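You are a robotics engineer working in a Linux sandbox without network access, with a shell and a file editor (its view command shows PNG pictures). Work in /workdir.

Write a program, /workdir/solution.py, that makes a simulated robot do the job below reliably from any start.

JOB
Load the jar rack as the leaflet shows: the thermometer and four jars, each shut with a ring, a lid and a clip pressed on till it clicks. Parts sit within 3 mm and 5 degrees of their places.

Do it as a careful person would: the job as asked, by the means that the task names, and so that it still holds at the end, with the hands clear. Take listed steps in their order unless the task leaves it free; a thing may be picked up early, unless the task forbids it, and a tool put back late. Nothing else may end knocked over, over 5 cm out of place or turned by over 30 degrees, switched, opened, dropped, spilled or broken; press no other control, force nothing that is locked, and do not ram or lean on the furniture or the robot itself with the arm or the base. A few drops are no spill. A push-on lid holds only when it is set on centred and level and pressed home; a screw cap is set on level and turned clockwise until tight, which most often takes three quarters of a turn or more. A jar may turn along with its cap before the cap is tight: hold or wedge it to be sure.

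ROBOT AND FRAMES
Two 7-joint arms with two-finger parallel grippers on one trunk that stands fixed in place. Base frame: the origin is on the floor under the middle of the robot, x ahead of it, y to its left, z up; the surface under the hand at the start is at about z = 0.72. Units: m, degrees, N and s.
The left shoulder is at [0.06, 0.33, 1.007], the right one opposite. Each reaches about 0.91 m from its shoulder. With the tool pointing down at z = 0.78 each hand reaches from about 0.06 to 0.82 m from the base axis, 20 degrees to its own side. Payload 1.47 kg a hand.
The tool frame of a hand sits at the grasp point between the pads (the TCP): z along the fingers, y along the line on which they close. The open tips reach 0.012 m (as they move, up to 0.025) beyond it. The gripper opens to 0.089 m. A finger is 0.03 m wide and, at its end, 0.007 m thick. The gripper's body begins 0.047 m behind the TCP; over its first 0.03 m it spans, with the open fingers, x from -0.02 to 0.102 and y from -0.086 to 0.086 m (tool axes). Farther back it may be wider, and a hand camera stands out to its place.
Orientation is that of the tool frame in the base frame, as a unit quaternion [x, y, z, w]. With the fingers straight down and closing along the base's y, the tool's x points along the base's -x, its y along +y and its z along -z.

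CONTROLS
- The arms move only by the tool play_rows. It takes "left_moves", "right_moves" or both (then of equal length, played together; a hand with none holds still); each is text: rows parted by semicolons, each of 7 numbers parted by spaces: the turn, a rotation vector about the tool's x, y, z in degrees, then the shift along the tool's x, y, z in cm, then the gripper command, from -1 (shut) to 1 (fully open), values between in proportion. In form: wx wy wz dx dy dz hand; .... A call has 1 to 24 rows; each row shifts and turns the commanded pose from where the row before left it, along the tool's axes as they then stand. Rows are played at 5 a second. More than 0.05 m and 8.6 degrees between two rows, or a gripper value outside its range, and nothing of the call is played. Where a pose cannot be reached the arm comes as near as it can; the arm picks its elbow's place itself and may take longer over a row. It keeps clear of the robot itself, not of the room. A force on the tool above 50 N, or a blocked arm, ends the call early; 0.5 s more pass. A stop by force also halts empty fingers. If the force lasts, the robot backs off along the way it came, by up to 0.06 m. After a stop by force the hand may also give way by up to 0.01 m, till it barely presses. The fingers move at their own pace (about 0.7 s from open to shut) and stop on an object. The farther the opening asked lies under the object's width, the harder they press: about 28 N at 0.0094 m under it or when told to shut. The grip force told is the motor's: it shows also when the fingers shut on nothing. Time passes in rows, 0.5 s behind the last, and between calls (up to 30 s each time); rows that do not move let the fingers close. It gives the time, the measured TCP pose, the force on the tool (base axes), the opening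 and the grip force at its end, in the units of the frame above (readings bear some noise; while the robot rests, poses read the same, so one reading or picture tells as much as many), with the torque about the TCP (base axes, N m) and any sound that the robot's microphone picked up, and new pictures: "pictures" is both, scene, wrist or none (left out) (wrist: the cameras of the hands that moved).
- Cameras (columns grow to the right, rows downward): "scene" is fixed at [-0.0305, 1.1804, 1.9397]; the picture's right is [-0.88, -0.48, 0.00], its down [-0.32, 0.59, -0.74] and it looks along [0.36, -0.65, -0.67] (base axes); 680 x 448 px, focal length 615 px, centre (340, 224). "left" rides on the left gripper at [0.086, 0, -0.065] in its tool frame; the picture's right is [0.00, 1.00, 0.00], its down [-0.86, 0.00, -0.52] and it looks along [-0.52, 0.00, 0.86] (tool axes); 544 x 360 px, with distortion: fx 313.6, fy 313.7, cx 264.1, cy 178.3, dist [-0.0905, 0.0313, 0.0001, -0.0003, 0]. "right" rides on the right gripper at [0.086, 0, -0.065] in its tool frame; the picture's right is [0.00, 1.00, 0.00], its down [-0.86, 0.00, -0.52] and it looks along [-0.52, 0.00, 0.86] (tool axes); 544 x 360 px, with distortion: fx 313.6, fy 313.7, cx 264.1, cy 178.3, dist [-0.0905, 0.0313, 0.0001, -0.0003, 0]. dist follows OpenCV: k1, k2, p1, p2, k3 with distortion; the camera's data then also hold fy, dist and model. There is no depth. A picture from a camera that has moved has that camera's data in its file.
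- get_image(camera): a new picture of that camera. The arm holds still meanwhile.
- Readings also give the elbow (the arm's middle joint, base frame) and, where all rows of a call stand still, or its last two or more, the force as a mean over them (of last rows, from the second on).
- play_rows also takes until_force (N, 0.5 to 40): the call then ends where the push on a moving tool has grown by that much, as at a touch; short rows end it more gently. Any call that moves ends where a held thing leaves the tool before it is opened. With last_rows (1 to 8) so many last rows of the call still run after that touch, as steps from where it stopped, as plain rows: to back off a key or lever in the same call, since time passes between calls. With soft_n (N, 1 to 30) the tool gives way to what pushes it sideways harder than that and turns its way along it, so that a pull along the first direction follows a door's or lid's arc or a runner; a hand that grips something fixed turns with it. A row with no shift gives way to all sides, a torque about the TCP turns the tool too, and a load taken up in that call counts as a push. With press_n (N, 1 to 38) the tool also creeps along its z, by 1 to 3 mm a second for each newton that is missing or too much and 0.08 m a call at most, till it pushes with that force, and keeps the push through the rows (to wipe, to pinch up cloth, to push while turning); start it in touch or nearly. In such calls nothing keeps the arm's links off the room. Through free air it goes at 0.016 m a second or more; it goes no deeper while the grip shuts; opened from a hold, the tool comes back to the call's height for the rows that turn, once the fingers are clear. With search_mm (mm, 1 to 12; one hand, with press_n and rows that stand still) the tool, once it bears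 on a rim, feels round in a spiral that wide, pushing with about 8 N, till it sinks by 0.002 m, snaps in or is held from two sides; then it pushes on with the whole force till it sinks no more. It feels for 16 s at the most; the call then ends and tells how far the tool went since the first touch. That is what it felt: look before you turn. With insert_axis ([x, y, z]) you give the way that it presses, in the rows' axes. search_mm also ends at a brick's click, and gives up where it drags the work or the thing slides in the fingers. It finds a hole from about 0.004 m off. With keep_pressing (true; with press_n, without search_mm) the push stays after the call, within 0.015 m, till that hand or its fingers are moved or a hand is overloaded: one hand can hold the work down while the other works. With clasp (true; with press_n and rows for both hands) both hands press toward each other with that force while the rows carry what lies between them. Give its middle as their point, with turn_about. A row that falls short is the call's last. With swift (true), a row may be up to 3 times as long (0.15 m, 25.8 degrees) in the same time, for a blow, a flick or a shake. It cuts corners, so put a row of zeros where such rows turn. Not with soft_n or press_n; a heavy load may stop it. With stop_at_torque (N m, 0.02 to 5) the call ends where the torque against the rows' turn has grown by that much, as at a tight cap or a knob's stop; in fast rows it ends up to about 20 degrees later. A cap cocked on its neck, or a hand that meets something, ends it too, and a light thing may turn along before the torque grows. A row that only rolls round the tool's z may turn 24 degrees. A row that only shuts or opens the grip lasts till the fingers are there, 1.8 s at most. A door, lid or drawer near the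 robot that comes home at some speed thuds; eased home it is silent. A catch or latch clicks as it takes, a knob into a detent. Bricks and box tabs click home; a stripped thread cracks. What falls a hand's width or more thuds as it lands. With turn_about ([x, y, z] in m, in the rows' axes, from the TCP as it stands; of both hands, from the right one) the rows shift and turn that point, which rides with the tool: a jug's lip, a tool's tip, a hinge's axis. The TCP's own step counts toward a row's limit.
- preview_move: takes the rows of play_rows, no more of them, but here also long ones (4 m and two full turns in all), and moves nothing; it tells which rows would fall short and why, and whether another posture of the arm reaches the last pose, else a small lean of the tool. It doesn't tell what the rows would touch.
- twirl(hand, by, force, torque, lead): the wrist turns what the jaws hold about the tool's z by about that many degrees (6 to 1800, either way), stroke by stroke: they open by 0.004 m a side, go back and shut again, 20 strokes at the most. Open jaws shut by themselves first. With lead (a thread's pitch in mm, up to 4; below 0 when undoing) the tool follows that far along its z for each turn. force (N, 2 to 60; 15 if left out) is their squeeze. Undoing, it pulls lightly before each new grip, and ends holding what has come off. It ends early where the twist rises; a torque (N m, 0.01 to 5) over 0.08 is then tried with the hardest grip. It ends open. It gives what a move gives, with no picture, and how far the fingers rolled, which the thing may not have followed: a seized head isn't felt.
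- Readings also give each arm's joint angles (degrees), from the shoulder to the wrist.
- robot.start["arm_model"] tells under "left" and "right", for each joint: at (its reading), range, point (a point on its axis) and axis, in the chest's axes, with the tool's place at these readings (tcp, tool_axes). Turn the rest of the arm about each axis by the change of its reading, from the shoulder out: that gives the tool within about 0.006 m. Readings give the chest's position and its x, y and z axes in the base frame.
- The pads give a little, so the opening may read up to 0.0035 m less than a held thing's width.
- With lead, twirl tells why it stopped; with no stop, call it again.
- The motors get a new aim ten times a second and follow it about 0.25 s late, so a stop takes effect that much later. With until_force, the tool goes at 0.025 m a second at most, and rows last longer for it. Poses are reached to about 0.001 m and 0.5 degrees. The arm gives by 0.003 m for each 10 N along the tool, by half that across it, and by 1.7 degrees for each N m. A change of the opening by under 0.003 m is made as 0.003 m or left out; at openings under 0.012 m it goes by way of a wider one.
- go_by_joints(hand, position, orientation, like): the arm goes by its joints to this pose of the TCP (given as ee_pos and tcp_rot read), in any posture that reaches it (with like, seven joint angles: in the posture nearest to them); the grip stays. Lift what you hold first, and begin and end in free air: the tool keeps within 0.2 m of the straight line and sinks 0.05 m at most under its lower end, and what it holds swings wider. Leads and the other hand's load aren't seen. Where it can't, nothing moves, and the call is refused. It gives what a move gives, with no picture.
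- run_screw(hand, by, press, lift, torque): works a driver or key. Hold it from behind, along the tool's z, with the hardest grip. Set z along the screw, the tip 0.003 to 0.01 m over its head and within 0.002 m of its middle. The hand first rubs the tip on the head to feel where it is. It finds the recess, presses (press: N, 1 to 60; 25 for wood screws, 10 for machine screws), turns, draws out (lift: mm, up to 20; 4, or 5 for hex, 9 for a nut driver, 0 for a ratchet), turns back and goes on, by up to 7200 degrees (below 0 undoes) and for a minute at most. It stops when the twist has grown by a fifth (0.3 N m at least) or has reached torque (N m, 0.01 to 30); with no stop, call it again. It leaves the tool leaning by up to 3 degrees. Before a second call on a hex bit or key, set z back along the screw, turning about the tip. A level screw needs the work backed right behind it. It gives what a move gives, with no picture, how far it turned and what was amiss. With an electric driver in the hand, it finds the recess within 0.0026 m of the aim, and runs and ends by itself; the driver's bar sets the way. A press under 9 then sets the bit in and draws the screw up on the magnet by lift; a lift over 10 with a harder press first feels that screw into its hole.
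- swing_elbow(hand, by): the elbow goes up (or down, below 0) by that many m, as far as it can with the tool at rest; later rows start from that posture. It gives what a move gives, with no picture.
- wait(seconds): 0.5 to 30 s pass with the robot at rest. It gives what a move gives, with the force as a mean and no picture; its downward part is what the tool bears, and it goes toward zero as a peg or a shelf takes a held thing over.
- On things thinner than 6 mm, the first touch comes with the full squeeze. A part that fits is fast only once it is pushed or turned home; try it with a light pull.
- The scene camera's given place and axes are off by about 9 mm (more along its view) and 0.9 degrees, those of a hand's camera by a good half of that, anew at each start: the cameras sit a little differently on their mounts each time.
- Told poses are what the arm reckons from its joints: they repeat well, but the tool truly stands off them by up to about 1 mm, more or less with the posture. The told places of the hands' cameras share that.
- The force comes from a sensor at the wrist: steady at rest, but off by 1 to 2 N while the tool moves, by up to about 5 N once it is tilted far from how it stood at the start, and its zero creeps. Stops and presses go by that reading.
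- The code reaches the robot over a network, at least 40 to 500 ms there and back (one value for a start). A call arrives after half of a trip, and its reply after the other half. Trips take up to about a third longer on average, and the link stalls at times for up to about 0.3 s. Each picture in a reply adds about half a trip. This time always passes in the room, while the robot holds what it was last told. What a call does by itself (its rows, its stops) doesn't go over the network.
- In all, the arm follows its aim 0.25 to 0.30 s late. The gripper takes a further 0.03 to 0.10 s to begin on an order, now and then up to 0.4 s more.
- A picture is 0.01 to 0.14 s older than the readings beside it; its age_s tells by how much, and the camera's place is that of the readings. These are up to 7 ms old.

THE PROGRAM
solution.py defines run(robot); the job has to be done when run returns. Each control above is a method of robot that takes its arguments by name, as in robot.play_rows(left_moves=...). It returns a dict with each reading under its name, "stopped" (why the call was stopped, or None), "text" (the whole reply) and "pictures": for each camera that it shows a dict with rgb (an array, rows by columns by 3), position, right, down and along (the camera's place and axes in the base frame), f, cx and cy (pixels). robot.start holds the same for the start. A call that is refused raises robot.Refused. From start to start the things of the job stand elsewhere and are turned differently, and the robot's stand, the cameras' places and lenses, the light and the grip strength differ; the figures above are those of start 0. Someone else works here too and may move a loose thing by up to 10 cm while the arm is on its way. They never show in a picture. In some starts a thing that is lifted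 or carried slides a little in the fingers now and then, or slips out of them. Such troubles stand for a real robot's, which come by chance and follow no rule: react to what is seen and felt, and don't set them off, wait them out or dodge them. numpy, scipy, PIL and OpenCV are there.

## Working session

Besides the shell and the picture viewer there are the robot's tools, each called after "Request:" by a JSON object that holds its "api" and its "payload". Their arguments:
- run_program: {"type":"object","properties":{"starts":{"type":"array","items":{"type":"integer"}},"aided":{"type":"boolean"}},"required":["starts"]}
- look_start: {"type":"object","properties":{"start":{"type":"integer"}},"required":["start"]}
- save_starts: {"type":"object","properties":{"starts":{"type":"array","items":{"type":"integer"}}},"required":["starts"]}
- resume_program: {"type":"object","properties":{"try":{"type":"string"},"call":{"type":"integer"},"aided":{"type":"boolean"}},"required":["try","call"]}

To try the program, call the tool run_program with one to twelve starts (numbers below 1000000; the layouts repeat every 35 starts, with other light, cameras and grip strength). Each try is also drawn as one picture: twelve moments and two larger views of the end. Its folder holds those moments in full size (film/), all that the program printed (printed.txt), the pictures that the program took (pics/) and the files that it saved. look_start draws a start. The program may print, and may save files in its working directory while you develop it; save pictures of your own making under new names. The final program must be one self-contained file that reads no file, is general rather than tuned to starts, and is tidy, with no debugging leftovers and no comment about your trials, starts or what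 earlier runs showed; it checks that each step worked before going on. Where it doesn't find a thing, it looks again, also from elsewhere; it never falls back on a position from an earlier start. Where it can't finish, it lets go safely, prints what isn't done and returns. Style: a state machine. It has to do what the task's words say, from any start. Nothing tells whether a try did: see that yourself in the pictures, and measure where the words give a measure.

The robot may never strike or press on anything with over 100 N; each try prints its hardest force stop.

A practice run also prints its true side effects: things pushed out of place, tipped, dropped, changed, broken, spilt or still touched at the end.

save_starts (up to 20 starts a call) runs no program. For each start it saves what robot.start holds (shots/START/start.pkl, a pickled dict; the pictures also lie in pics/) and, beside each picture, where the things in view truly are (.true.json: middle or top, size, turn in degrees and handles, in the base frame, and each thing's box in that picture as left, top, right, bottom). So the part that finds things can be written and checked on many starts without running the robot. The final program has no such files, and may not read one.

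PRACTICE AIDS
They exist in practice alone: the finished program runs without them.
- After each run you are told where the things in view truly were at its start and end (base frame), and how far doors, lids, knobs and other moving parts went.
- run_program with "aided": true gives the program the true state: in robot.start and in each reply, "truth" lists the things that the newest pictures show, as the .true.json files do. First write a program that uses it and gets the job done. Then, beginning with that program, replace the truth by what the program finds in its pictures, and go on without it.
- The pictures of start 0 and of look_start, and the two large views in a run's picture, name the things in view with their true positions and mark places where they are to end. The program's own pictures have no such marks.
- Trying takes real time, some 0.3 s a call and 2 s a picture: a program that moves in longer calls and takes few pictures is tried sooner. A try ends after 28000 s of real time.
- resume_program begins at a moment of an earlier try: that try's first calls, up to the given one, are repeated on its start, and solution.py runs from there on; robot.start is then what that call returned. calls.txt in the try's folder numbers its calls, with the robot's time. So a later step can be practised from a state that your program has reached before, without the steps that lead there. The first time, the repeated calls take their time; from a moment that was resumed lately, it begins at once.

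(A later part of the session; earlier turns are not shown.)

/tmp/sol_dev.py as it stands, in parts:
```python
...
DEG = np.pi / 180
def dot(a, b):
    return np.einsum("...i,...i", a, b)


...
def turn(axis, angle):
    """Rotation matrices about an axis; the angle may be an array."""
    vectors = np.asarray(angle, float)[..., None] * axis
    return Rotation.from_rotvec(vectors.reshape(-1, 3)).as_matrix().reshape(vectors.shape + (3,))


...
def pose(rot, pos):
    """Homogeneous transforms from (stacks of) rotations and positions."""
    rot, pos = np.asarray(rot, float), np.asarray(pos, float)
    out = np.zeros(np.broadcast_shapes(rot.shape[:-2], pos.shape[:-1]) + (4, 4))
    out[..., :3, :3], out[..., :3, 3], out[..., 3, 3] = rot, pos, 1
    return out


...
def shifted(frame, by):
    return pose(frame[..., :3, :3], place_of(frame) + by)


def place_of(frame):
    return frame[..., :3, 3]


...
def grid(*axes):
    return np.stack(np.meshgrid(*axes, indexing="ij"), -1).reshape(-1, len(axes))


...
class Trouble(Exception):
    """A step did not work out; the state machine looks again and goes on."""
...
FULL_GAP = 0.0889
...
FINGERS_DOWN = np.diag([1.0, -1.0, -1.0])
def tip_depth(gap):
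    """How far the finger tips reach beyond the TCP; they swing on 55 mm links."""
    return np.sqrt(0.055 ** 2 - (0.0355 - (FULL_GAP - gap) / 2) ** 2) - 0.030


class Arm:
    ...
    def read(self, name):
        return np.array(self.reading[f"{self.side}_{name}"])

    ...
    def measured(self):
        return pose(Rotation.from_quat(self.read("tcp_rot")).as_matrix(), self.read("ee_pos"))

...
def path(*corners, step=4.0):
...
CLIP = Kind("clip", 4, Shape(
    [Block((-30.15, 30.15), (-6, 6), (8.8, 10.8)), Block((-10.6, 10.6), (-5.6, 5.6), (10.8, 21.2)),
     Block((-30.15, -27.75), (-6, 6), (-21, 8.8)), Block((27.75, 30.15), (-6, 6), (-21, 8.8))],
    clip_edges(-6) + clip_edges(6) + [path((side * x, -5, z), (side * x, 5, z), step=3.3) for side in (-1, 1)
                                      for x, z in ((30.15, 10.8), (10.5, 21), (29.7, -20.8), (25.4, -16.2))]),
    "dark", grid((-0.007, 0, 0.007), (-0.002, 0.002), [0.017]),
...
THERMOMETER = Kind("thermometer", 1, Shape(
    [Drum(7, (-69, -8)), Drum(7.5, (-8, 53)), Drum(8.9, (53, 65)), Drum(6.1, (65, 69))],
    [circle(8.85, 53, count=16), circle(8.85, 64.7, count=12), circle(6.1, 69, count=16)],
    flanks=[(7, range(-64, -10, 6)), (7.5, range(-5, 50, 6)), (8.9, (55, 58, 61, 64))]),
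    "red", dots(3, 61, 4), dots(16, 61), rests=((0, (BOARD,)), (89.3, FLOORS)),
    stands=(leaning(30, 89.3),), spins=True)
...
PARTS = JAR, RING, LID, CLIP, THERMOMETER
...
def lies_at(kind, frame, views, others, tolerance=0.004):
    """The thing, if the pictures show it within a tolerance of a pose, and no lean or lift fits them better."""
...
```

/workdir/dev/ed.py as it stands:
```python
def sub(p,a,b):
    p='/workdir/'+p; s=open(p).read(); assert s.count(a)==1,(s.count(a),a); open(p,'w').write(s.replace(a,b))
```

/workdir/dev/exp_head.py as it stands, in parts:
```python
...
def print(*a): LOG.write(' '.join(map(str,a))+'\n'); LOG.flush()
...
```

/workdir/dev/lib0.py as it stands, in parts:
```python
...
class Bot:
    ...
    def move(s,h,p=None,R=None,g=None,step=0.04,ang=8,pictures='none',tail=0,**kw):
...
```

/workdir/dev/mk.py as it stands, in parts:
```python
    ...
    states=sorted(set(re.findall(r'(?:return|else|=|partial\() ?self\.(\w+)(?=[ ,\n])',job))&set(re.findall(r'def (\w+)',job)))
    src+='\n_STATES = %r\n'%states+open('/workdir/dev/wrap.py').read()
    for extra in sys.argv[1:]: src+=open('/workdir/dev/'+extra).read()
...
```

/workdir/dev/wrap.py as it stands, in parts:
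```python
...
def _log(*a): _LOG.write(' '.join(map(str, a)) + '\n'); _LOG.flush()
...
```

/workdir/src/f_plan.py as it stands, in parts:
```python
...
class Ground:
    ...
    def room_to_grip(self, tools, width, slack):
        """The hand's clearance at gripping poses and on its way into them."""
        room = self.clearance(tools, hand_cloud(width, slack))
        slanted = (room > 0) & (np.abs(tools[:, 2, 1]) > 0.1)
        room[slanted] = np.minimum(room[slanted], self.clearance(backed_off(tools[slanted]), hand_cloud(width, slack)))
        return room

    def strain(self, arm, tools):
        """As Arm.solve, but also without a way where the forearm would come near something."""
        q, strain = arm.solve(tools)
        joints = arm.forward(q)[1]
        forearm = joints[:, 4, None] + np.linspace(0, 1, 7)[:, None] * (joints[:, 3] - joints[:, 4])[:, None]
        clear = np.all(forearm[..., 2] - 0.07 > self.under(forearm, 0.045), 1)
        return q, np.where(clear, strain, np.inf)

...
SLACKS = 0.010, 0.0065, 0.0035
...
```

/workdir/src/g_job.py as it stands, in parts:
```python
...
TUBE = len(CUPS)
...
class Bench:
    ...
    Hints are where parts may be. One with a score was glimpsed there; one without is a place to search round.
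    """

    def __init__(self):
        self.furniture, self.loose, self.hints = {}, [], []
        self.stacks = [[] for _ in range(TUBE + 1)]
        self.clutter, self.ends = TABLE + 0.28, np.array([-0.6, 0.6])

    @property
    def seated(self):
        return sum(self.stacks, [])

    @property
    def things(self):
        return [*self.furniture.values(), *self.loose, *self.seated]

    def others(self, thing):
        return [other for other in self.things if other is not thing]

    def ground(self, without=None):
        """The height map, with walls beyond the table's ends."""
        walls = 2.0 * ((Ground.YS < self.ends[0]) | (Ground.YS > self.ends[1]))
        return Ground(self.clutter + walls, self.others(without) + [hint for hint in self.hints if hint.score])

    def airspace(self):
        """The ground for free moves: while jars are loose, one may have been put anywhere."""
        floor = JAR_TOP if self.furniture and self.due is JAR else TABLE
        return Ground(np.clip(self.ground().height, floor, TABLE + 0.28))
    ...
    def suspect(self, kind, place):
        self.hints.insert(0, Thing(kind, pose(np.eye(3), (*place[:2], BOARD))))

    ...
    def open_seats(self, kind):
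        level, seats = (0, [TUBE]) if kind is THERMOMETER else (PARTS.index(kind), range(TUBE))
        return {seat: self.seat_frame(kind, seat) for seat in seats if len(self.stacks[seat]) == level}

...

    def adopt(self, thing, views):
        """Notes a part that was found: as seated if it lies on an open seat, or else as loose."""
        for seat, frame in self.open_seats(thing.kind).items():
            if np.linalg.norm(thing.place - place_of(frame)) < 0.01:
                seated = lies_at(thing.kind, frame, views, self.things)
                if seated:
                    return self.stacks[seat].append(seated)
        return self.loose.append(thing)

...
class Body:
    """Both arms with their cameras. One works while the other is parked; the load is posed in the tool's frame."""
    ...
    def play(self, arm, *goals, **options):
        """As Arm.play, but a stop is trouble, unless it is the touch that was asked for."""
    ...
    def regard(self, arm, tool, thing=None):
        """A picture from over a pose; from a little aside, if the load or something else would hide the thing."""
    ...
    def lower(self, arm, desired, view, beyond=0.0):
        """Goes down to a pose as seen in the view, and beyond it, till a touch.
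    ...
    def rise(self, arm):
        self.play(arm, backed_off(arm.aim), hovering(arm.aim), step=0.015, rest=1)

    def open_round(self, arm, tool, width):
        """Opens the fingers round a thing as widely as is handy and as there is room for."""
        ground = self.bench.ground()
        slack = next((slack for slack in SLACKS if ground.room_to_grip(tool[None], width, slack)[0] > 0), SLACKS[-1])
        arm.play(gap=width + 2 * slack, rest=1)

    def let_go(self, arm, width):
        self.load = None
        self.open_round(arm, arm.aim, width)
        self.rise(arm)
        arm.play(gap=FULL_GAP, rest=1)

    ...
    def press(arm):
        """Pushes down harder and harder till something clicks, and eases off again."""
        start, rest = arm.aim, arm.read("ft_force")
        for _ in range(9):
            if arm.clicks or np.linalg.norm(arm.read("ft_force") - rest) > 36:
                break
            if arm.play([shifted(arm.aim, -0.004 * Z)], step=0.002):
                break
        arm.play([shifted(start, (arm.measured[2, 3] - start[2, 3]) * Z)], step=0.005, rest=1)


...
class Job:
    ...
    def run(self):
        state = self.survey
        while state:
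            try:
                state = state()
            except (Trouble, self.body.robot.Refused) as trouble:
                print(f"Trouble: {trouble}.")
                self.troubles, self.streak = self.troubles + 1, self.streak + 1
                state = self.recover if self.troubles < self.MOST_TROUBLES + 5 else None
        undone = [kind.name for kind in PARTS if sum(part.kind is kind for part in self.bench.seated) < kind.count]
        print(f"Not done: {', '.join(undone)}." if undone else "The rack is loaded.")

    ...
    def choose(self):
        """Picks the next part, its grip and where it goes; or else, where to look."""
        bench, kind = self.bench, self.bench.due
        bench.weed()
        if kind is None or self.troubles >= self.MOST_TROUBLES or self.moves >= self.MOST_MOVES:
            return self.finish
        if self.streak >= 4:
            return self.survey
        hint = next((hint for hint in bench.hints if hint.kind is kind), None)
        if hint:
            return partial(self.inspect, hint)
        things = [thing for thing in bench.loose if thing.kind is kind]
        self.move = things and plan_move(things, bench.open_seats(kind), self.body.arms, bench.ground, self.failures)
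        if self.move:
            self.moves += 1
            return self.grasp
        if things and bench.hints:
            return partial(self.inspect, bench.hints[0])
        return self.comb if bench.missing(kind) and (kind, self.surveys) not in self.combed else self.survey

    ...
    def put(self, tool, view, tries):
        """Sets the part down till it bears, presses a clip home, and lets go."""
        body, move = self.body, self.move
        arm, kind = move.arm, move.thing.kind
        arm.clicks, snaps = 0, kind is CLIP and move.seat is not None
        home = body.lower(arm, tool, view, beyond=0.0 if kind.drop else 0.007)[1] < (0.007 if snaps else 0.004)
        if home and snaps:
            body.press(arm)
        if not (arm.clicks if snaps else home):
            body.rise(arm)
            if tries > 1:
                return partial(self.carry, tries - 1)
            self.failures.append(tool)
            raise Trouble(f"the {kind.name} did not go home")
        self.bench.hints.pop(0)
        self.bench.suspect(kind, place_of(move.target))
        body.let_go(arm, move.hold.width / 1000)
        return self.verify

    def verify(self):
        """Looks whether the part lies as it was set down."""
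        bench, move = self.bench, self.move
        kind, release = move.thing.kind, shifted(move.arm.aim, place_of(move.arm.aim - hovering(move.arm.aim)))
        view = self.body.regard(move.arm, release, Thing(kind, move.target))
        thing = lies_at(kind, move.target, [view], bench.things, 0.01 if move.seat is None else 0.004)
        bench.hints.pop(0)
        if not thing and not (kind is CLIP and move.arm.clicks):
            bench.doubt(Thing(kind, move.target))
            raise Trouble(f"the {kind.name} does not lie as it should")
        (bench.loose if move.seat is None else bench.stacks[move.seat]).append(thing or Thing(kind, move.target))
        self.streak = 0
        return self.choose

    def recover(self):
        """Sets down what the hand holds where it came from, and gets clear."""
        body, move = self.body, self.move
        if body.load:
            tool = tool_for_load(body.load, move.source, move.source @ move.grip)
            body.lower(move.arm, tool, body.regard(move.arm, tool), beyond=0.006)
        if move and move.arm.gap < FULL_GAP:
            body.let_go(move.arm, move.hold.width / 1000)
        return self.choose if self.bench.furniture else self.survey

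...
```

```bash
cd /workdir && cat dev/ed.py dev/mk.py && cat > /tmp/e1.py <<'E'
import sys; sys.path.insert(0,'/workdir/dev')
from ed import sub
g='/workdir/src/g_job.py'; f='/workdir/src/f_plan.py'
sub(g,'''        self.stacks = [[] for _ in range(TUBE + 1)]
''','''        self.stacks, self.clicked = [[] for _ in range(TUBE + 1)], set()
''')
sub(g,'''    def adopt(self, thing, views):''','''    @property
    def unpressed(self):
        """The seats on which a clip stands that has not clicked yet."""
        return [seat for seat, stack in enumerate(self.stacks)
                if stack and stack[-1].kind is CLIP and seat not in self.clicked]

    @property
    def undone(self):
        return [kind.name for kind in PARTS if self.open_seats(kind) or not self.stacks[TUBE * (kind is THERMOMETER)]
                or kind is CLIP and len(self.clicked) < CLIP.count]

    def adopt(self, thing, views):''')
sub(g,'''        return [kind.name for kind in PARTS if self.open_seats(kind) or not self.stacks[TUBE * (kind is THERMOMETER)]
                or kind is CLIP and len(self.clicked) < CLIP.count]
''','''        done = [part.kind for part in self.seated if part.kind is not CLIP] + [CLIP] * len(self.clicked)
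        return [kind.name for kind in PARTS if done.count(kind) < kind.count]
''')
sub(g,'''        undone = [kind.name for kind in PARTS if sum(part.kind is kind for part in self.bench.seated) < kind.count]
        print(f"Not done: {', '.join(undone)}." if undone else "The rack is loaded.")''','''        print(f"Not done: {', '.join(self.bench.undone)}." if self.bench.undone else "The rack is loaded.")''')
sub(g,'''    def let_go(self, arm, width):
        self.load = None
        self.open_round(arm, arm.aim, width)
''','''    def let_go(self, arm):
        self.load = None
        self.open_round(arm, arm.aim, round(float(arm.read("finger_gap")), 3))
''')
sub(g,'''        """Pushes down harder and harder till something clicks, and eases off again."""
        start, rest = arm.aim, arm.read("ft_force")
        for _ in range(9):
            if arm.clicks or np.linalg.norm(arm.read("ft_force") - rest) > 36:
                break
            if arm.play([shifted(arm.aim, -0.004 * Z)], step=0.002):
                break
        arm.play([shifted(start, (arm.measured[2, 3] - start[2, 3]) * Z)], step=0.005, rest=1)
''','''        """Pushes straight down, harder and harder, till something clicks or gives way; then eases off."""
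        start, level, rest = arm.aim, arm.measured[2, 3], arm.read("ft_force")
        for _ in range(12):
            push = arm.read("ft_force") - rest
            if arm.clicks or np.linalg.norm(push) > 36 or level - arm.measured[2, 3] > 0.004:
                break
            if arm.play([shifted(arm.aim, push * (1, 1, 0) / 3000 - 0.004 * Z)], step=0.002):
                break
        arm.play([shifted(start, (arm.measured[2, 3] - level) * Z)], step=0.005, rest=1)
''')
sub(g,'''        if self.streak >= 4:
            return self.survey
''','''        if self.streak >= 4:
            return self.survey
        if bench.unpressed:
            return partial(self.press_home, bench.unpressed[0])
''')
sub(g,'''        if home and snaps:
            body.press(arm)
        if not (arm.clicks if snaps else home):
            body.rise(arm)
''','''        if not (home or arm.clicks):
            body.rise(arm)
''')
sub(g,'''        self.bench.hints.pop(0)
        self.bench.suspect(kind, place_of(move.target))
        body.let_go(arm, move.hold.width / 1000)
        return self.verify
''','''        if snaps:
            body.press(arm)
            if arm.clicks:
                self.bench.clicked.add(move.seat)
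        self.bench.hints.pop(0)
        self.bench.suspect(kind, place_of(move.target))
        body.let_go(arm)
        return self.verify
''')
sub(g,'''        if not thing and not (kind is CLIP and move.arm.clicks):''','''        if not thing and move.seat not in bench.clicked:''')
sub(g,'''    def recover(self):''','''    def press_home(self, seat):
        """Pushes with the shut finger tips on a clip that takes more force than a grip can pass on."""
        body, bench = self.body, self.bench
        clip = bench.stacks[seat].pop()
        bench.loose.append(clip)
        arm, tool = plan_press(clip, body.arms, bench.ground(clip))
        view = body.regard(arm, tool, clip)
        seen = lies_at(CLIP, clip.frame, [view], bench.others(clip))
        if not seen:
            raise Trouble("the clip no longer stands on its lid")
        arm.clicks = 0
        arm.play(gap=0, rest=2)
        if body.lower(arm, shifted(tool, seen.place - clip.place), view, beyond=0.006)[0]:
            body.press(arm)
        body.rise(arm)
        arm.play(gap=FULL_GAP)
        if not arm.clicks:
            raise Trouble("the clip did not click")
        bench.stacks[seat].append(bench.loose.pop())
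        bench.clicked.add(seat)
        return self.choose

    def recover(self):''')
sub(g,'''        if move and move.arm.gap < FULL_GAP:
            body.let_go(move.arm, move.hold.width / 1000)
''','''        for arm in body.arms:
            if arm.gap < FULL_GAP:
                body.let_go(arm)
''')
open(f,'a').write('''

def plan_press(clip, arms, ground):
    """The arm and the pose at which the lowest edge of its shut finger tips bears on the middle of a clip's top."""
    heading, lean = (grid(range(0, 360, 15), range(-50, 51, 10)) * DEG).T
    turns = turn(Z, heading) @ FINGERS_DOWN @ turn(Y, lean)
    edges = np.outer(-0.013 * np.sign(lean), X) + tip_depth(0) * Z
    tools = pose(turns, clip.place + 0.0212 * Z - dot(turns, edges[:, None]))
    cost = np.abs(lean) + 2 * np.abs(turns[:, :, 2] @ clip.frame[:3, 1])
    cost[ground.room_to_grip(tools, 0.0, SLACKS[-1]) < 0.002] = np.inf
    cost = cost + [ground.strain(arm, shifted(tools, 0.04 * Z))[1] for arm in arms]
    if not np.isfinite(cost.min()):
        raise Trouble("no way to press on the clip")
    arm, best = np.unravel_index(np.argmin(cost), cost.shape)
    return arms[arm], tools[best]
''')
E
python /tmp/e1.py && python dev/mk.py && dev/r <<'E'
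lean=np.array([30,-30,0])*DEG
turns=FINGERS_DOWN@turn(Y,lean)
edges=np.outer(-0.013*np.sign(lean),X)+tip_depth(0)*Z
print(dot(turns,edges[:,None])*1000, dot(turns,(edges*[-1,1,1])[:,None])*1000)
E
```

```text
def sub(p,a,b):
    p='/workdir/'+p; s=open(p).read(); assert s.count(a)==1,(s.count(a),a); open(p,'w').write(s.replace(a,b))
# mk.py [final] : builds solution.py
import sys,glob,re
src=''.join(open(p).read() for p in sorted(glob.glob('/workdir/src/[a-z]_*.py')))
if sys.argv[1:2]!=['final']:
    job=src[src.index('class Job'):]
    states=sorted(set(re.findall(r'(?:return|else|=|partial\() ?self\.(\w+)(?=[ ,\n])',job))&set(re.findall(r'def (\w+)',job)))
    src+='\n_STATES = %r\n'%states+open('/workdir/dev/wrap.py').read()
    for extra in sys.argv[1:]: src+=open('/workdir/dev/'+extra).read()
    print(states)
open('/workdir/solution.py','w').write(src); compile(src,'s','exec')Traceback (most recent call last):
  File "/tmp/e1.py", line 4, in <module>
    sub(g,'''        self.stacks = [[] for _ in range(TUBE + 1)]
    ~~~^^^^^^^^^^^^^^^^^^^^^^^^^^^^^^^^^^^^^^^^^^^^^^^^^^^^^^^^^
    ''','''        self.stacks, self.clicked = [[] for _ in range(TUBE + 1)], set()
    ^^^^^^^^^^^^^^^^^^^^^^^^^^^^^^^^^^^^^^^^^^^^^^^^^^^^^^^^^^^^^^^^^^^^^^^^^^^^^^^
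    ''')
    ^^^^
  File "/workdir/dev/ed.py", line 2, in sub
    p='/workdir/'+p; s=open(p).read(); assert s.count(a)==1,(s.count(a),a); open(p,'w').write(s.replace(a,b))
                       ~~~~^^^
FileNotFoundError: [Errno 2] No such file or directory: '/workdir//workdir/src/g_job.py'
```

```bash
cd /workdir && sed -i "s#g='/workdir/src/g_job.py'#g='src/g_job.py'#" /tmp/e1.py && python /tmp/e1.py && cat > dev/nopress.py <<'E'

_press = Body.press
def _pr(arm):
    if arm.gap > 0 and len(_S['job'].bench.clicked) % 2: return _log('    (press skipped)')
    _press(arm)
Body.press = staticmethod(_pr)
E
python dev/mk.py nopress.py && dev/r <<'E'
lean=np.array([30,-30,0])*DEG
turns=FINGERS_DOWN@turn(Y,lean)
edges=np.outer(-0.013*np.sign(lean),X)+tip_depth(0)*Z
print(dot(turns,edges[:,None])*1000, dot(turns,(edges*[-1,1,1])[:,None])*1000)
E
```

```text
['carry', 'choose', 'comb', 'finish', 'grasp', 'inspect', 'press_home', 'put', 'recover', 'sort_out', 'survey', 'verify']
[[  0.9   0.  -27.5]
 [ -0.9   0.  -27.5]
 [  0.    0.  -24.3]] [[ 23.4   0.  -14.5]
 [-23.4   0.  -14.5]
 [  0.    0.  -24.3]]
```

Request:
{"api": "run_program", "payload": {"starts": [36,43,47,59,46,60], "aided": true}}

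```text
start 36: the program ran to its end; ended at 1045 s after 470 calls; force stops 0; side effects: none; picture: runs/025_start36/film.png
truly, at the start (base frame, m): jar rack middle [0.603, 0.063, 0.751], turned -7.0 degrees; cherry jar middle [0.622, 0.415, 0.769], turned -90.0 degrees; rubber sealing ring middle [0.537, 0.425, 0.74], turned -90.0 degrees; glass jar lid middle [0.575, -0.123, 0.737], turned -89.0 degrees; cherry jar middle [0.622, 0.33, 0.769], turned -90.0 degrees; rubber sealing ring middle [0.537, 0.362, 0.74], turned -90.0 degrees; glass jar lid middle [0.502, -0.185, 0.737], turned -62.0 degrees; cherry jar middle [0.732, 0.453, 0.769], turned -142.0 degrees; rubber sealing ring middle [0.537, 0.299, 0.74], turned -90.0 degrees; glass jar lid middle [0.735, -0.119, 0.737], turned 106.0 degrees; cherry jar middle [0.815, 0.33, 0.746], turned -76.0 degrees; rubber sealing ring middle [0.537, 0.236, 0.74], turned -90.0 degrees; glass jar lid middle [0.766, -0.264, 0.734], turned -8.0 degrees; preserving thermometer middle [0.692, 0.24, 0.798], turned -90.0 degrees; spring clip middle [0.489, -0.27, 0.733], turned -36.0 degrees; spring clip middle [0.6, -0.295, 0.753], turned -89.0 degrees
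truly, at the end (base frame, m): jar rack middle [0.603, 0.063, 0.751], turned -7.0 degrees; cherry jar middle [0.566, 0.112, 0.769], turned -157.0 degrees; rubber sealing ring middle [0.566, 0.112, 0.8], turned -154.0 degrees; glass jar lid middle [0.566, 0.112, 0.81], turned 16.0 degrees; cherry jar middle [0.556, 0.026, 0.769], turned -155.0 degrees; rubber sealing ring middle [0.642, 0.016, 0.8], turned -67.0 degrees; glass jar lid middle [0.556, 0.026, 0.81], turned -18.0 degrees; cherry jar middle [0.651, 0.1, 0.769], turned 180.0 degrees; glass jar lid middle [0.651, 0.1, 0.81], turned 134.0 degrees; cherry jar middle [0.641, 0.015, 0.769], turned 87.0 degrees; rubber sealing ring middle [0.556, 0.026, 0.8], turned -77.0 degrees; glass jar lid middle [0.641, 0.016, 0.81], turned 16.0 degrees; preserving thermometer middle [0.602, 0.064, 0.798], turned -67.0 degrees; spring clip middle [0.641, 0.015, 0.81], turned 81.0 degrees; spring clip middle [0.566, 0.112, 0.81], turned -99.0 degrees; spring clip middle [0.651, 0.1, 0.81], turned 83.0 degrees
Trouble: the jar does not lie as it should.
Trouble: the clip slipped out of the fingers.
Trouble: the clip does not lie as it should.
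The rack is loaded.

start 43: the program ran to its end; ended at 1574 s after 649 calls; force stops 0; side effects: none; picture: runs/025_start43/film.png
truly, at the start (base frame, m): jar rack middle [0.645, 0.074, 0.751], turned -94.0 degrees; cherry jar middle [0.633, 0.439, 0.769], turned -173.0 degrees; rubber sealing ring middle [0.537, 0.425, 0.74], turned -90.0 degrees; glass jar lid middle [0.577, -0.122, 0.737], turned -90.0 degrees; cherry jar middle [0.626, 0.298, 0.769], turned -136.0 degrees; rubber sealing ring middle [0.537, 0.362, 0.74], turned -90.0 degrees; glass jar lid middle [0.577, -0.207, 0.737], turned -90.0 degrees; cherry jar middle [0.722, 0.437, 0.769], turned -36.0 degrees; rubber sealing ring middle [0.537, 0.299, 0.74], turned -90.0 degrees; glass jar lid middle [0.667, -0.122, 0.737], turned -90.0 degrees; cherry jar middle [0.812, 0.319, 0.745], turned -79.0 degrees; rubber sealing ring middle [0.537, 0.236, 0.74], turned -90.0 degrees; glass jar lid middle [0.658, -0.198, 0.737], turned 5.0 degrees; preserving thermometer middle [0.692, 0.24, 0.798], turned -90.0 degrees; spring clip middle [0.481, -0.29, 0.731], turned -41.0 degrees; spring clip middle [0.764, -0.158, 0.741], turned -178.0 degrees
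truly, at the end (base frame, m): jar rack middle [0.645, 0.074, 0.751], turned -94.0 degrees; cherry jar middle [0.684, 0.028, 0.769], turned 157.0 degrees; glass jar lid middle [0.684, 0.028, 0.81], turned -81.0 degrees; cherry jar middle [0.605, 0.12, 0.769], turned -4.0 degrees; rubber sealing ring middle [0.6, 0.033, 0.8], turned 61.0 degrees; glass jar lid middle [0.69, 0.114, 0.81], turned -61.0 degrees; cherry jar middle [0.6, 0.033, 0.769], turned 10.0 degrees; rubber sealing ring middle [0.604, 0.12, 0.8], turned 123.0 degrees; glass jar lid middle [0.6, 0.033, 0.81], turned -46.0 degrees; cherry jar middle [0.691, 0.113, 0.769], turned 113.0 degrees; rubber sealing ring middle [0.692, 0.113, 0.8], turned -45.0 degrees; glass jar lid middle [0.604, 0.12, 0.81], turned 35.0 degrees; preserving thermometer middle [0.644, 0.074, 0.798], turned -113.0 degrees; spring clip middle [0.691, 0.113, 0.81], turned 86.0 degrees; spring clip middle [0.6, 0.033, 0.81], turned -93.0 degrees; spring clip middle [0.684, 0.028, 0.81], turned 88.0 degrees
Trouble: the ring slipped out of the fingers.
Trouble: the clip is not where it was.
Trouble: the clip slipped out of the fingers.
Trouble: the clip slipped out of the fingers.
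Trouble: the clip slipped out of the fingers.
Trouble: the thermometer slipped out of the fingers.
The rack is loaded.

start 47: the program ran to its end; ended at 1243 s after 529 calls; force stops 0; side effects: none; picture: runs/025_start47/film.png
truly, at the start (base frame, m): jar rack middle [0.617, 0.003, 0.751], turned -83.0 degrees; cherry jar middle [0.624, 0.345, 0.769], turned 32.0 degrees; rubber sealing ring middle [0.537, 0.375, 0.74], turned -90.0 degrees; glass jar lid middle [0.577, -0.172, 0.737], turned -90.0 degrees; cherry jar middle [0.628, 0.231, 0.769], turned 94.0 degrees; rubber sealing ring middle [0.537, 0.312, 0.74], turned -90.0 degrees; glass jar lid middle [0.539, -0.278, 0.737], turned 87.0 degrees; cherry jar middle [0.728, 0.366, 0.769], turned -148.0 degrees; rubber sealing ring middle [0.537, 0.249, 0.74], turned -90.0 degrees; glass jar lid middle [0.683, -0.169, 0.737], turned 133.0 degrees; cherry jar middle [0.815, 0.255, 0.746], turned -99.0 degrees; rubber sealing ring middle [0.537, 0.186, 0.74], turned -90.0 degrees; glass jar lid middle [0.633, -0.26, 0.737], turned 170.0 degrees; preserving thermometer middle [0.692, 0.19, 0.798], turned -90.0 degrees; spring clip middle [0.485, -0.319, 0.733], turned -95.0 degrees; spring clip middle [0.598, -0.345, 0.753], turned -90.0 degrees
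truly, at the end (base frame, m): jar rack middle [0.617, 0.003, 0.751], turned -83.0 degrees; cherry jar middle [0.653, 0.05, 0.769], turned -168.0 degrees; glass jar lid middle [0.58, -0.044, 0.81], turned 135.0 degrees; cherry jar middle [0.666, -0.034, 0.769], turned 72.0 degrees; rubber sealing ring middle [0.57, 0.038, 0.8], turned 51.0 degrees; glass jar lid middle [0.653, 0.05, 0.81], turned 65.0 degrees; cherry jar middle [0.569, 0.039, 0.769], turned 13.0 degrees; glass jar lid middle [0.667, -0.034, 0.81], turned 141.0 degrees; cherry jar middle [0.58, -0.044, 0.769], turned -82.0 degrees; rubber sealing ring middle [0.666, -0.034, 0.8], turned -121.0 degrees; glass jar lid middle [0.569, 0.038, 0.81], turned 70.0 degrees; preserving thermometer middle [0.617, 0.003, 0.798], turned 67.0 degrees; spring clip middle [0.58, -0.044, 0.81], turned 97.0 degrees; spring clip middle [0.666, -0.034, 0.81], turned -83.0 degrees; spring clip middle [0.653, 0.05, 0.81], turned 97.0 degrees; spring clip middle [0.569, 0.039, 0.81], turned 97.0 degrees
Trouble: the lid is not to be seen on its seat.
The rack is loaded.

start 59: the program ran to its end; ended at 2180 s after 982 calls; force stops 0; side effects: none; picture: runs/025_start59/film.png
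truly, at the start (base frame, m): jar rack middle [0.697, -0.064, 0.751], turned 94.0 degrees; cherry jar middle [0.671, -0.418, 0.769], turned 90.0 degrees; rubber sealing ring middle [0.756, -0.428, 0.74], turned 90.0 degrees; glass jar lid middle [0.723, 0.122, 0.737], turned 90.0 degrees; cherry jar middle [0.661, -0.315, 0.769], turned 18.0 degrees; rubber sealing ring middle [0.756, -0.365, 0.74], turned 90.0 degrees; glass jar lid middle [0.723, 0.207, 0.737], turned 90.0 degrees; cherry jar middle [0.578, -0.447, 0.769], turned 159.0 degrees; rubber sealing ring middle [0.756, -0.302, 0.74], turned 90.0 degrees; glass jar lid middle [0.584, 0.114, 0.737], turned 55.0 degrees; cherry jar middle [0.545, -0.354, 0.769], turned -46.0 degrees; rubber sealing ring middle [0.756, -0.239, 0.74], turned 90.0 degrees; glass jar lid middle [0.542, 0.201, 0.736], turned 7.0 degrees; preserving thermometer middle [0.601, -0.243, 0.798], turned 90.0 degrees; spring clip middle [0.789, 0.248, 0.735], turned -144.0 degrees; spring clip middle [0.765, 0.359, 0.732], turned -82.0 degrees
truly, at the end (base frame, m): 
Trouble: the ring slipped out of the fingers.
Trouble: the lid slipped out of the fingers.
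Not done: lid, clip, thermometer.

start 46: the program ran to its end; ended at 1119 s after 482 calls; force stops 0; side effects: canner jar is still touched; picture: runs/025_start46/film.png
truly, at the start (base frame, m): jar rack middle [0.603, 0.127, 0.751], turned -88.0 degrees; cherry jar middle [0.667, 0.497, 0.769], turned -48.0 degrees; rubber sealing ring middle [0.587, 0.475, 0.74], turned -90.0 degrees; glass jar lid middle [0.627, -0.072, 0.737], turned -90.0 degrees; cherry jar middle [0.672, 0.38, 0.769], turned -90.0 degrees; rubber sealing ring middle [0.587, 0.412, 0.74], turned -90.0 degrees; glass jar lid middle [0.538, -0.2, 0.736], turned -9.0 degrees; cherry jar middle [0.87, 0.465, 0.745], turned 112.0 degrees; rubber sealing ring middle [0.587, 0.349, 0.74], turned -90.0 degrees; glass jar lid middle [0.717, -0.072, 0.737], turned -90.0 degrees; cherry jar middle [0.801, 0.371, 0.769], turned -110.0 degrees; rubber sealing ring middle [0.587, 0.286, 0.74], turned -90.0 degrees; glass jar lid middle [0.717, -0.157, 0.737], turned -90.0 degrees; preserving thermometer middle [0.742, 0.29, 0.798], turned -90.0 degrees; spring clip middle [0.548, -0.119, 0.735], turned -170.0 degrees; spring clip middle [0.785, -0.136, 0.735], turned -90.0 degrees
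truly, at the end (base frame, m): jar rack middle [0.603, 0.127, 0.751], turned -88.0 degrees; cherry jar middle [0.559, 0.168, 0.769], turned -168.0 degrees; glass jar lid middle [0.627, -0.072, 0.737], turned -90.0 degrees; cherry jar middle [0.648, 0.086, 0.769], turned 152.0 degrees; glass jar lid middle [0.538, -0.2, 0.736], turned -9.0 degrees; cherry jar middle [0.862, 0.43, 0.855], turned 55.0 degrees; glass jar lid middle [0.717, -0.072, 0.737], turned -90.0 degrees; cherry jar middle [0.645, 0.172, 0.769], turned -138.0 degrees; rubber sealing ring middle [0.587, 0.286, 0.74], turned -90.0 degrees; glass jar lid middle [0.717, -0.157, 0.737], turned -90.0 degrees; preserving thermometer middle [0.742, 0.29, 0.798], turned -90.0 degrees; spring clip middle [0.548, -0.119, 0.735], turned -170.0 degrees; spring clip middle [0.576, -0.292, 0.735], turned 121.0 degrees; jar board middle [0.672, 0.38, 0.742], turned -90.0 degrees; yellow t-shirt middle [0.661, 0.655, 0.755], its own corners (two of the hem, then the upper outer ends) [[0.574, 0.634, 0.729], [0.655, 0.619, 0.722], [0.739, 0.584, 0.721], [0.62, 0.739, 0.727]], the middle of its top edge [0.746, 0.69, 0.731], 21% lying open; red napkin middle [0.648, -0.422, 0.736], its own corners [[0.632, -0.358, 0.722], [0.589, -0.454, 0.74], [0.631, -0.561, 0.716], [0.744, -0.4, 0.721]], 32% lying open
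Trouble: the jar did not go home.
Trouble: the jar did not go home.
Trouble: the jar did not go home.
Trouble: the jar did not go home.
Trouble: the jar is not where it was.
Trouble: the jar did not go home.
Trouble: a move was out of reach.
Trouble: a move was out of reach.
Trouble: a move was out of reach.
Trouble: a move was out of reach.
Trouble: a move was out of reach.
Trouble: a move was out of reach.
Trouble: a move was out of reach.
Trouble: a move was out of reach.
Not done: jar, ring, lid, clip, thermometer.

start 60: the program ran to its end; ended at 1792 s after 770 calls; force stops 0; side effects: none; picture: runs/025_start60/film.png
truly, at the start (base frame, m): jar rack middle [0.629, 0.159, 0.751], turned -80.0 degrees; cherry jar middle [0.623, 0.542, 0.769], turned -169.0 degrees; rubber sealing ring middle [0.537, 0.525, 0.74], turned -90.0 degrees; glass jar lid middle [0.53, -0.02, 0.737], turned 145.0 degrees; cherry jar middle [0.667, 0.412, 0.769], turned -15.0 degrees; rubber sealing ring middle [0.537, 0.462, 0.74], turned -90.0 degrees; glass jar lid middle [0.577, -0.107, 0.737], turned -90.0 degrees; cherry jar middle [0.739, 0.54, 0.769], turned -127.0 degrees; rubber sealing ring middle [0.537, 0.399, 0.74], turned -90.0 degrees; glass jar lid middle [0.667, -0.022, 0.737], turned -90.0 degrees; cherry jar middle [0.813, 0.46, 0.746], turned 88.0 degrees; rubber sealing ring middle [0.537, 0.336, 0.74], turned -90.0 degrees; glass jar lid middle [0.667, -0.107, 0.737], turned -90.0 degrees; preserving thermometer middle [0.692, 0.34, 0.798], turned -90.0 degrees; spring clip middle [0.507, -0.172, 0.735], turned -123.0 degrees; spring clip middle [0.696, -0.253, 0.733], turned 5.0 degrees
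truly, at the end (base frame, m): jar rack middle [0.63, 0.159, 0.751], turned -80.0 degrees; cherry jar middle [0.581, 0.194, 0.769], turned 71.0 degrees; rubber sealing ring middle [0.666, 0.21, 0.8], turned 95.0 degrees; glass jar lid middle [0.594, 0.11, 0.81], turned 65.0 degrees; rubber sealing ring middle [0.679, 0.125, 0.8], turned 174.0 degrees; glass jar lid middle [0.581, 0.194, 0.81], turned 128.0 degrees; cherry jar middle [0.678, 0.125, 0.769], turned -170.0 degrees; rubber sealing ring middle [0.58, 0.194, 0.8], turned 180.0 degrees; glass jar lid middle [0.679, 0.124, 0.81], turned -76.0 degrees; cherry jar middle [0.665, 0.209, 0.769], turned -124.0 degrees; glass jar lid middle [0.666, 0.21, 0.81], turned -67.0 degrees; preserving thermometer middle [0.63, 0.159, 0.798], turned 147.0 degrees; spring clip middle [0.581, 0.194, 0.81], turned 100.0 degrees; spring clip middle [0.595, 0.11, 0.81], turned 98.0 degrees; spring clip middle [0.678, 0.125, 0.81], turned 101.0 degrees; spring clip middle [0.665, 0.209, 0.81], turned 100.0 degrees
Trouble: the jar did not go home.
Trouble: the jar did not go home.
Trouble: the jar did not go home.
Trouble: a move was out of reach.
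Trouble: the lid is not to be seen on its seat.
Trouble: the clip slipped out of the fingers.
Trouble: the clip no longer stands on its lid.
The rack is loaded.
```

```bash
cd /workdir; dev/lg 025_start46 30 2000 'look|find_parts|rack|INSPECT' | tail -150 | cut -c1-150 | head -120
```

```text
RECOVER #205
 #207 [865.1 460.7 834.7] F [0.4 -1. -3.1] gap 47.1/38.50 22.70N
 #209 [863.2 461. 834.2] F [0.1 -0.6 -2.4] gap 47.1/38.50 22.70N
 #210 [863.5 461.5 766.4] F [0.1 -1.1 -1.6] gap 47.1/38.50 22.60N !touch
 left 3.2 touch
 refit jar 0.30 (871.8 463.0 739.9) t97.8 ERR [-8.2 -0. -6.1] t87 y114.0
 MOVE jar 0.30 (871.8 463.0 739.9) t97.8 ERR [-8.2 -0. -6.1] t87 y114.0 left hold 1 48>-50 seat 1 [562.3 84.9 769.] t0 held [-1.5 0. 15.6] cost 4.4
GRASP #221
 jar 0.37 (872.1 461.0 739.9) t97.8 ERR [-7.9 -2. -6.1] t87 y114.0
 #226 [861. 459.2 752.] F [0.1 -0.7 -0.6] gap 67.6/68.00 0.10N
 left -0.0
 #227 [860.9 459.2 751.8] F [0.8 -0.5 -0.3] gap 47.6/38.50 23.60N
CARRY #228
 jar 0.39 (561.9 85.5 830.8) t0.2 ERR [3.9 3.5 5.8] t175 y-125.0
 jar 0.47 (559.7 83.7 840.0) t8.5 ERR [1.7 1.7 15.] t175 y-125.0
 load [-4. 0.1 10.8] change [-2.5 0.1 -4.9] [-0. -8.3 0.]
 jar 0.53 (560.2 83.5 835.6) t0.8 ERR [2.2 2.5 14.6] t177 y-124.0
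 jar 0.52 (560.3 83.8 835.4) t0.4 ERR [2.3 2.8 14.4] t177 y-124.0
 load [-3.9 0.2 10.5] change [0.2 0.1 -0.2] [0.1 0.1 -0.1]
PUT #233
 #234 [555.3 76.4 841.9] F [0. -0.7 -2.5] gap 47.6/38.50 23.50N
 #235 [556.5 76.2 800.] F [0.2 -1.3 -0.1] gap 47.6/38.50 23.10N !touch
 left 24.1 touch
CARRY #236
 #237 [555.1 77. 844.4] F [0. -0.8 -2.3] gap 47.6/38.50 23.60N
 jar 0.49 (560.6 82.9 838.9) t1.0 ERR [1.6 1.9 14.9] t176 y-125.0
 jar 0.47 (561.8 84.2 838.2) t0.9 ERR [2.8 3.2 14.2] t176 y-125.0
 load [-3.8 0.2 10.2] change [0. 0.1 -0.3] [0.2 0.1 -0.2]
PUT #238
 #239 [556.4 76.6 844.9] F [-0.1 -1.2 -2.5] gap 47.6/38.50 23.10N
 #240 [556. 76.2 800.2] F [0.3 -0.6 -1.1] gap 47.1/38.50 23.00N !touch
 left 24.5 touch
 TROUBLE the jar did not go home
RECOVER #241
 #243 [866.5 460.2 819.5] F [-0.2 -0.9 -2.4] gap 47.1/38.50 22.70N
 #245 [865.3 459.5 819.8] F [0.4 -0.8 -2.6] gap 47.1/38.50 22.50N
 #246 [865.5 459.6 753.8] F [-0.1 -0.5 -1.] gap 47.1/38.50 21.90N !touch
 left 4.5 touch
 refit jar 0.32 (876.7 458.8 745.8) t87.3 ERR [-10.3 -1.2 -0.2] t87 y138.0
 MOVE jar 0.32 (876.7 458.8 745.8) t87.3 ERR [-10.3 -1.2 -0.2] t87 y138.0 left hold 1 37>-50 seat 1 [562.3 83.7 769.] t0 held [-1.5 0. 15.6] cost 4.2
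GRASP #257
 jar 0.22 (875.2 455.2 745.8) t87.3 ERR [-11.8 -4.8 -0.2] t87 y138.0
 #262 [866.3 453.3 759.7] F [-0.2 -0.5 -0.7] gap 68.1/68.00 0.00N
 left -0.3
 #263 [866.4 453.7 760.3] F [-0.4 0.5 0.4] gap 48.1/38.50 23.80N
CARRY #264
 jar 0.33 (560.2 84.3 840.1) t0.3 ERR [-0.8 0.3 13.1] t174 y-160.0
 jar 0.37 (564.9 85.1 837.4) t5.1 ERR [3.9 1.1 10.4] t174 y-160.0
 load [-1.5 0. 15.1] change [-0. 0. -0.5] [0. 0.1 -0.]
PUT #267
 #268 [550.3 80.1 849.4] F [-0.2 -0.7 -2.8] gap 48.1/38.50 23.90N
 #269 [550.4 80.1 803.1] F [-0.4 -1. -1.7] gap 48.1/38.50 22.90N !touch
 left 24.7 touch
CARRY #270
 #271 [549.1 80.1 847.8] F [-0.4 -0.8 -2.4] gap 48.1/38.50 24.40N
 jar 0.31 (561.9 84.2 838.1) t0.2 ERR [-0.1 0.2 13.1] t175 y-159.0
 jar 0.36 (569.7 85.8 832.2) t13.5 ERR [7.7 1.8 7.2] t175 y-159.0
 load [-1.7 -0. 15.2] change [-0.1 -0. 0.1] [0.1 0. -0.1]
PUT #272
 #273 [550.6 79.7 847.4] F [-0.2 -0.8 -3.] gap 48.1/38.50 24.00N
 #274 [550.6 79.9 803.3] F [0. -0.5 -2.4] gap 48.1/38.50 24.40N !touch
 left 25.0 touch
 TROUBLE the jar did not go home
RECOVER #275
 #279 [866.5 453.6 827.6] F [0.1 -0.7 -2.3] gap 48.1/38.50 24.00N
 #280 [867.6 453.7 760.4] F [-0.5 -0.9 -0.7] gap 48.1/38.50 23.30N !touch
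 left 1.0 touch
 refit jar 0.31 (877.8 461.9 745.8) t87.3 ERR [-10.2 -1.1 -0.2] t87 y109.0
 MOVE jar 0.31 (877.8 461.9 745.8) t87.3 ERR [-10.2 -1.1 -0.2] t87 y109.0 left hold 1 -40>50 seat 1 [563. 83.5 769.] t0 held [5.5 0. 19.6] cost 4.7
GRASP #291
 jar 0.21 (883.7 464.5 745.8) t87.3 ERR [-4.3 1.5 -0.2] t87 y109.0
 TROUBLE the jar is not where it was
RECOVER #294
SURVEY #294
 jar b 0.68 (671.7 379.8 720.0) t0.0 y-0.1
 lid b 0.66 (670.9 -160.5 720.0) t0.0 y0.0
 leafl 0.86 (841.6 -4.5 720.0) t0.0 y1.7
SORT_OUT #308
 refit jar 0.26 (877.5 461.9 745.9) t87.3 ERR [-10.5 -1.1 -0.1] t87 y109.0
COMB #313
 #334 swing_elbow 0.03213044859238545 [773.7 404.5 895.7] F [0.2 -0.7 0.1] gap 88.8/0.00 0.10N
 refit jar 0.30 (879.8 461.6 737.3) t99.5 ERR [-8.2 -1.4 -8.7] t87 y109.0
 #397 swing_elbow 0.04611380810468857 [705.7 -467.7 871.9] F [-1. 0.3 0.5] gap 88.3/0.00 0.10N
SURVEY #402
 #412 swing_elbow 0.033776961204539546 [427.8 -394.7 1105.] F [-1.8 0.1 -0.2] gap 88.3/0.00 0.00N
 jar b 0.63 (671.5 379.7 720.0) t0.0 y-0.1
 lid b 0.66 (671.2 -160.3 720.0) t0.0 y0.1
 leafl 0.83 (842.0 -3.9 720.0) t0.0 y1.7
SORT_OUT #417
 refit jar 0.30 (877.8 461.8 745.9) t87.3 ERR [-10.2 -1.2 -0.1] t87 y109.0
COMB #422
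 refit jar 0.31 (877.6 461.6 745.8) t87.3 ERR [-10.4 -1.4 -0.2] t87 y109.0
 MOVE jar 0.31 (877.6 461.6 745.8) t87.3 ERR [-10.4 -1.4 -0.2] t87 y109.0 left hold 1 37>-50 seat 1 [561.4 82.6 769.] t0 held [-1.5 0. 15.6] cost 5.1
GRASP #446
 jar 0.28 (875.5 461.8 745.8) t87.3 ERR [-12.5 -1.2 -0.2] t87 y109.0
 #451 [866.5 460.1 759.1] F [0.5 -1.1 0.3] gap 68.1/68.00 0.10N
 left -0.8
 #452 [866.5 460. 759.2] F [-0.4 -1.5 1.1] gap 47.6/38.50 23.60N
CARRY #453
 #455 [556.4 70.2 850.2] F [1. -1. -1.6] gap 47.6/38.50 23.50N
 jar 0.33 (560.4 86.8 842.3) t0.5 ERR [1.4 4.8 15.3] t174 y-87.0
 jar 0.38 (560.2 86.4 835.5) t13.9 ERR [1.2 4.4 8.5] t174 y-87.0
 load [-0.1 -0.2 21.2] change [1.4 -0.2 5.6] [-0.1 13.7 0.1]
 jar 0.36 (560.0 55.5 840.8) t0.4 ERR [1. 2.5 8.8] t172 y-87.0
 jar 0.41 (561.1 57.0 842.0) t2.8 ERR [2.1 4. 10.] t172 y-87.0
 load [-0.2 -0.3 21.3] change [-0.1 -0.1 0.] [0.1 0.1 -0.2]
PUT #458
 #459 [557.2 65.8 850.6] F [0.7 -1.5 -2.] gap 47.6/38.50 23.30N
 #460 [557.4 65.5 798.7] F [0.6 -1.4 0.8] gap 47.6/38.50 23.20N !touch
 left 20.0 touch
CARRY #461
 jar 0.35 (561.3 53.8 837.2) t0.3 ERR [0.3 0.8 9.2] t172 y-87.0
 jar 0.39 (562.5 56.2 838.4) t2.9 ERR [1.5 3.2 10.4] t172 y-87.0
 load [-0.1 -0.4 21.1] change [0.1 -0.1 -0.2] [0.1 0.1 -0.2]
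PUT #463
 #464 [557.6 65.6 847.9] F [0.9 -1.1 -1.5] gap 47.6/38.50 22.90N
 #465 [557.4 64.9 798.8] F [0.7 -1.4 -0.1] gap 47.6/38.50 22.80N !touch
 left 19.2 touch
 TROUBLE the jar did not go home
RECOVER #466
```

```bash
cd /workdir && cat dev/dv.py; dev/lg 025_start46 0 200 'rack|F \[' | grep -E 'jar .*t(8|9)[0-9]|INSPECT|MOVE|look' | cut -c1-130 | head -70
```

```text
# load a run's pictures
import sys,os,time,pickle,glob; sys.path.insert(0,'/workdir/dev')
from pv import *
KINDS={k.name:k for k in FURNITURE+PARTS}
class Run:
    def __init__(s,name):
        s.dir=glob.glob('/workdir/runs/%s*'%name)[0]; d=pickle.load(open(s.dir+'/dev.pkl','rb')); s.pics,s.fits=d['pics'],d['fits']
    def view(s,n):
        p=s.pics[n]; pic=dict(p['pic'],rgb=cv2.imread(s.dir+'/v%04d.jpg'%n)[...,::-1].copy()); l=Lens(pic); l.mount,l.table=p['mount'],p['table']
        v=View(pic,l,p['gap']); v.rgb=pic['rgb']; return v
    def things(s,n): return [Thing(KINDS[k],f) for k,f in s.pics[n]['things']]
    def load(s,n):
        l=s.pics[n]['load']; return l and Thing(KINDS[l[0]],l[1])
    def fitted(s,n): return [Thing(KINDS[k],f,sc) for m,_,k,f,sc in s.fits if m==n]
    def truth(s,n,kind,near):
        return min((t for t in s.pics[n]['truth'] if NAMES[t['name']] is kind),key=lambda t:np.linalg.norm(t['centre']-near))
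 #5 look left [31 -41 -27 145 -28 31 22]
 #7 look left [36 22 -48 80 26 65 -12]
 #9 look left [69 6 -45 104 -7 39 15]
 #11 look left [69 6 -45 104 -7 39 15]
 #15 look right [40 -44 -34 144 -39 35 30]
 #17 look right [44 28 -62 79 36 68 -16]
 #19 look right [96 16 -77 103 12 40 2]
 #21 look right [96 16 -77 103 12 40 2]
 #25 look right [50 36 -23 79 17 55 61]
 #27 look right [60 34 -10 84 -20 44 -5]
 #29 look right [30 18 18 109 -11 37 -107]
 #33 look left [48 44 -51 74 32 76 28]
 #35 look left [68 24 -42 102 10 49 -43]
 #37 look left [59 -4 -31 132 -11 42 -145]
 find_parts jar 0.55 (868.9 464.9 745.8) t87.3 ERR [-1.1 -0.1 0.8] t87 y112.0
INSPECT #37
 #41 look left [0 55 -18 68 37 33 -33]
 #43 look left [1 55 -19 67 36 34 -31]
 find_parts jar 0.27 (858.2 462.6 748.9) t90.0 ERR [-11.8 -2.4 3.9] t87 y112.0
 refit jar 0.30 (860.0 462.9 747.5) t96.4 ERR [-10. -2.1 2.5] t87 y112.0
 MOVE jar 0.64 (666.8 496.7 769.0) t0.0 ERR [-0.2 -0.3 -0.] t0 y-48.0 left hold 0 0>0 seat 3 [559. 169.4 769.] t0 held [-0. 0. 45.
 #46 look left [2 38 -24 81 16 65 112]
 #53 look left [18 15 0 112 0 53 34]
 #60 look left [18 15 0 112 0 53 34]
 MOVE jar 0.74 (671.8 380.0 769.0) t0.0 ERR [-0.2 0. -0.] t0 y-90.0 left hold 0 0>0 seat 0 [647.4 86. 769.] t0 held [-0. 0. 45.5] 
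 #62 look left [12 34 -22 87 14 62 122]
 #69 look left [21 36 2 80 -2 64 40]
 #76 look left [21 37 2 79 -1 64 40]
 MOVE jar 0.73 (800.8 371.0 769.0) t0.0 ERR [-0.2 0. -0.] t0 y-110.0 left hold 0 20>20 seat 2 [644.9 172.1 769.] t0 held [-9.4 0. 
 #78 look left [-5 44 3 74 -1 42 -4]
 #85 look left [1 19 14 114 1 28 -16]
 #92 look left [2 19 13 115 1 27 -15]
INSPECT #92
 #94 look left [10 15 8 114 -18 45 -7]
 #96 look left [0 10 0 120 13 40 28]
INSPECT #96
 #98 look left [-3 28 3 102 21 26 23]
 #100 look left [17 33 -2 93 -28 35 -5]
INSPECT #100
 #102 look left [-6 46 3 65 -11 58 -36]
 #104 look left [-23 36 3 88 27 39 1]
 find_parts jar 0.59 (869.8 465.6 745.8) t87.3 ERR [-0.2 0.6 0.8] t87 y112.0
INSPECT #104
 #106 look left [-12 54 2 67 8 30 -17]
 #108 look left [-12 54 2 67 8 30 -17]
 find_parts jar 0.30 (860.4 463.9 735.6) t95.2 ERR [-9.6 -1.1 -9.4] t87 y112.0
 refit jar 0.31 (860.6 463.8 733.6) t95.2 ERR [-9.4 -1.2 -11.4] t87 y112.0
 MOVE jar 0.31 (860.6 463.8 733.6) t95.2 ERR [-9.4 -1.2 -11.4] t87 y112.0 left hold 1 55>-40 seat 1 [561.6 83.5 769.] t0 held [-5.
 #110 look left [-17 60 13 81 10 -15 -21]
 jar 0.37 (860.9 464.0 733.6) t95.2 ERR [-9.1 -1. -11.4] t87 y112.0
 #118 look left [31 48 14 70 -37 94 -37]
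 #120 look left [25 40 16 82 -34 82 -37]
 #125 look left [25 40 16 82 -34 82 -37]
 #130 look left [-22 67 21 80 6 -30 -24]
INSPECT #135
 #137 look left [-32 47 32 79 -24 34 -67]
 #139 look left [-14 44 1 76 4 32 54]
 find_parts jar 0.56 (885.0 463.5 745.8) t87.3 ERR [-0. 0.5 -0.2] t87 y115.0
INSPECT #139
 #141 look left [-4 56 -5 64 -15 30 36]
 #143 look left [-4 56 -5 64 -15 30 36]
 find_parts jar 0.30 (874.9 462.3 745.8) t87.3 ERR [-10.1 -0.7 -0.2] t87 y115.0
 refit jar 0.28 (876.8 465.5 741.5) t98.4 ERR [-8.2 2.5 -4.5] t87 y115.0
 #145 look left [8 -43 -3 152 -9 25 12]
 #147 look left [11 8 -9 93 3 53 2]
 #149 look left [27 2 5 107 -26 40 30]
 #152 look right [5 -43 -9 151 10 26 -10]
 #154 look right [8 9 -13 93 15 54 -8]
 #156 look right [22 -4 3 116 -12 30 18]
 find_parts jar 0.50 (884.1 462.8 745.8) t87.3 ERR [-0.9 -0.2 -0.2] t87 y115.0
```

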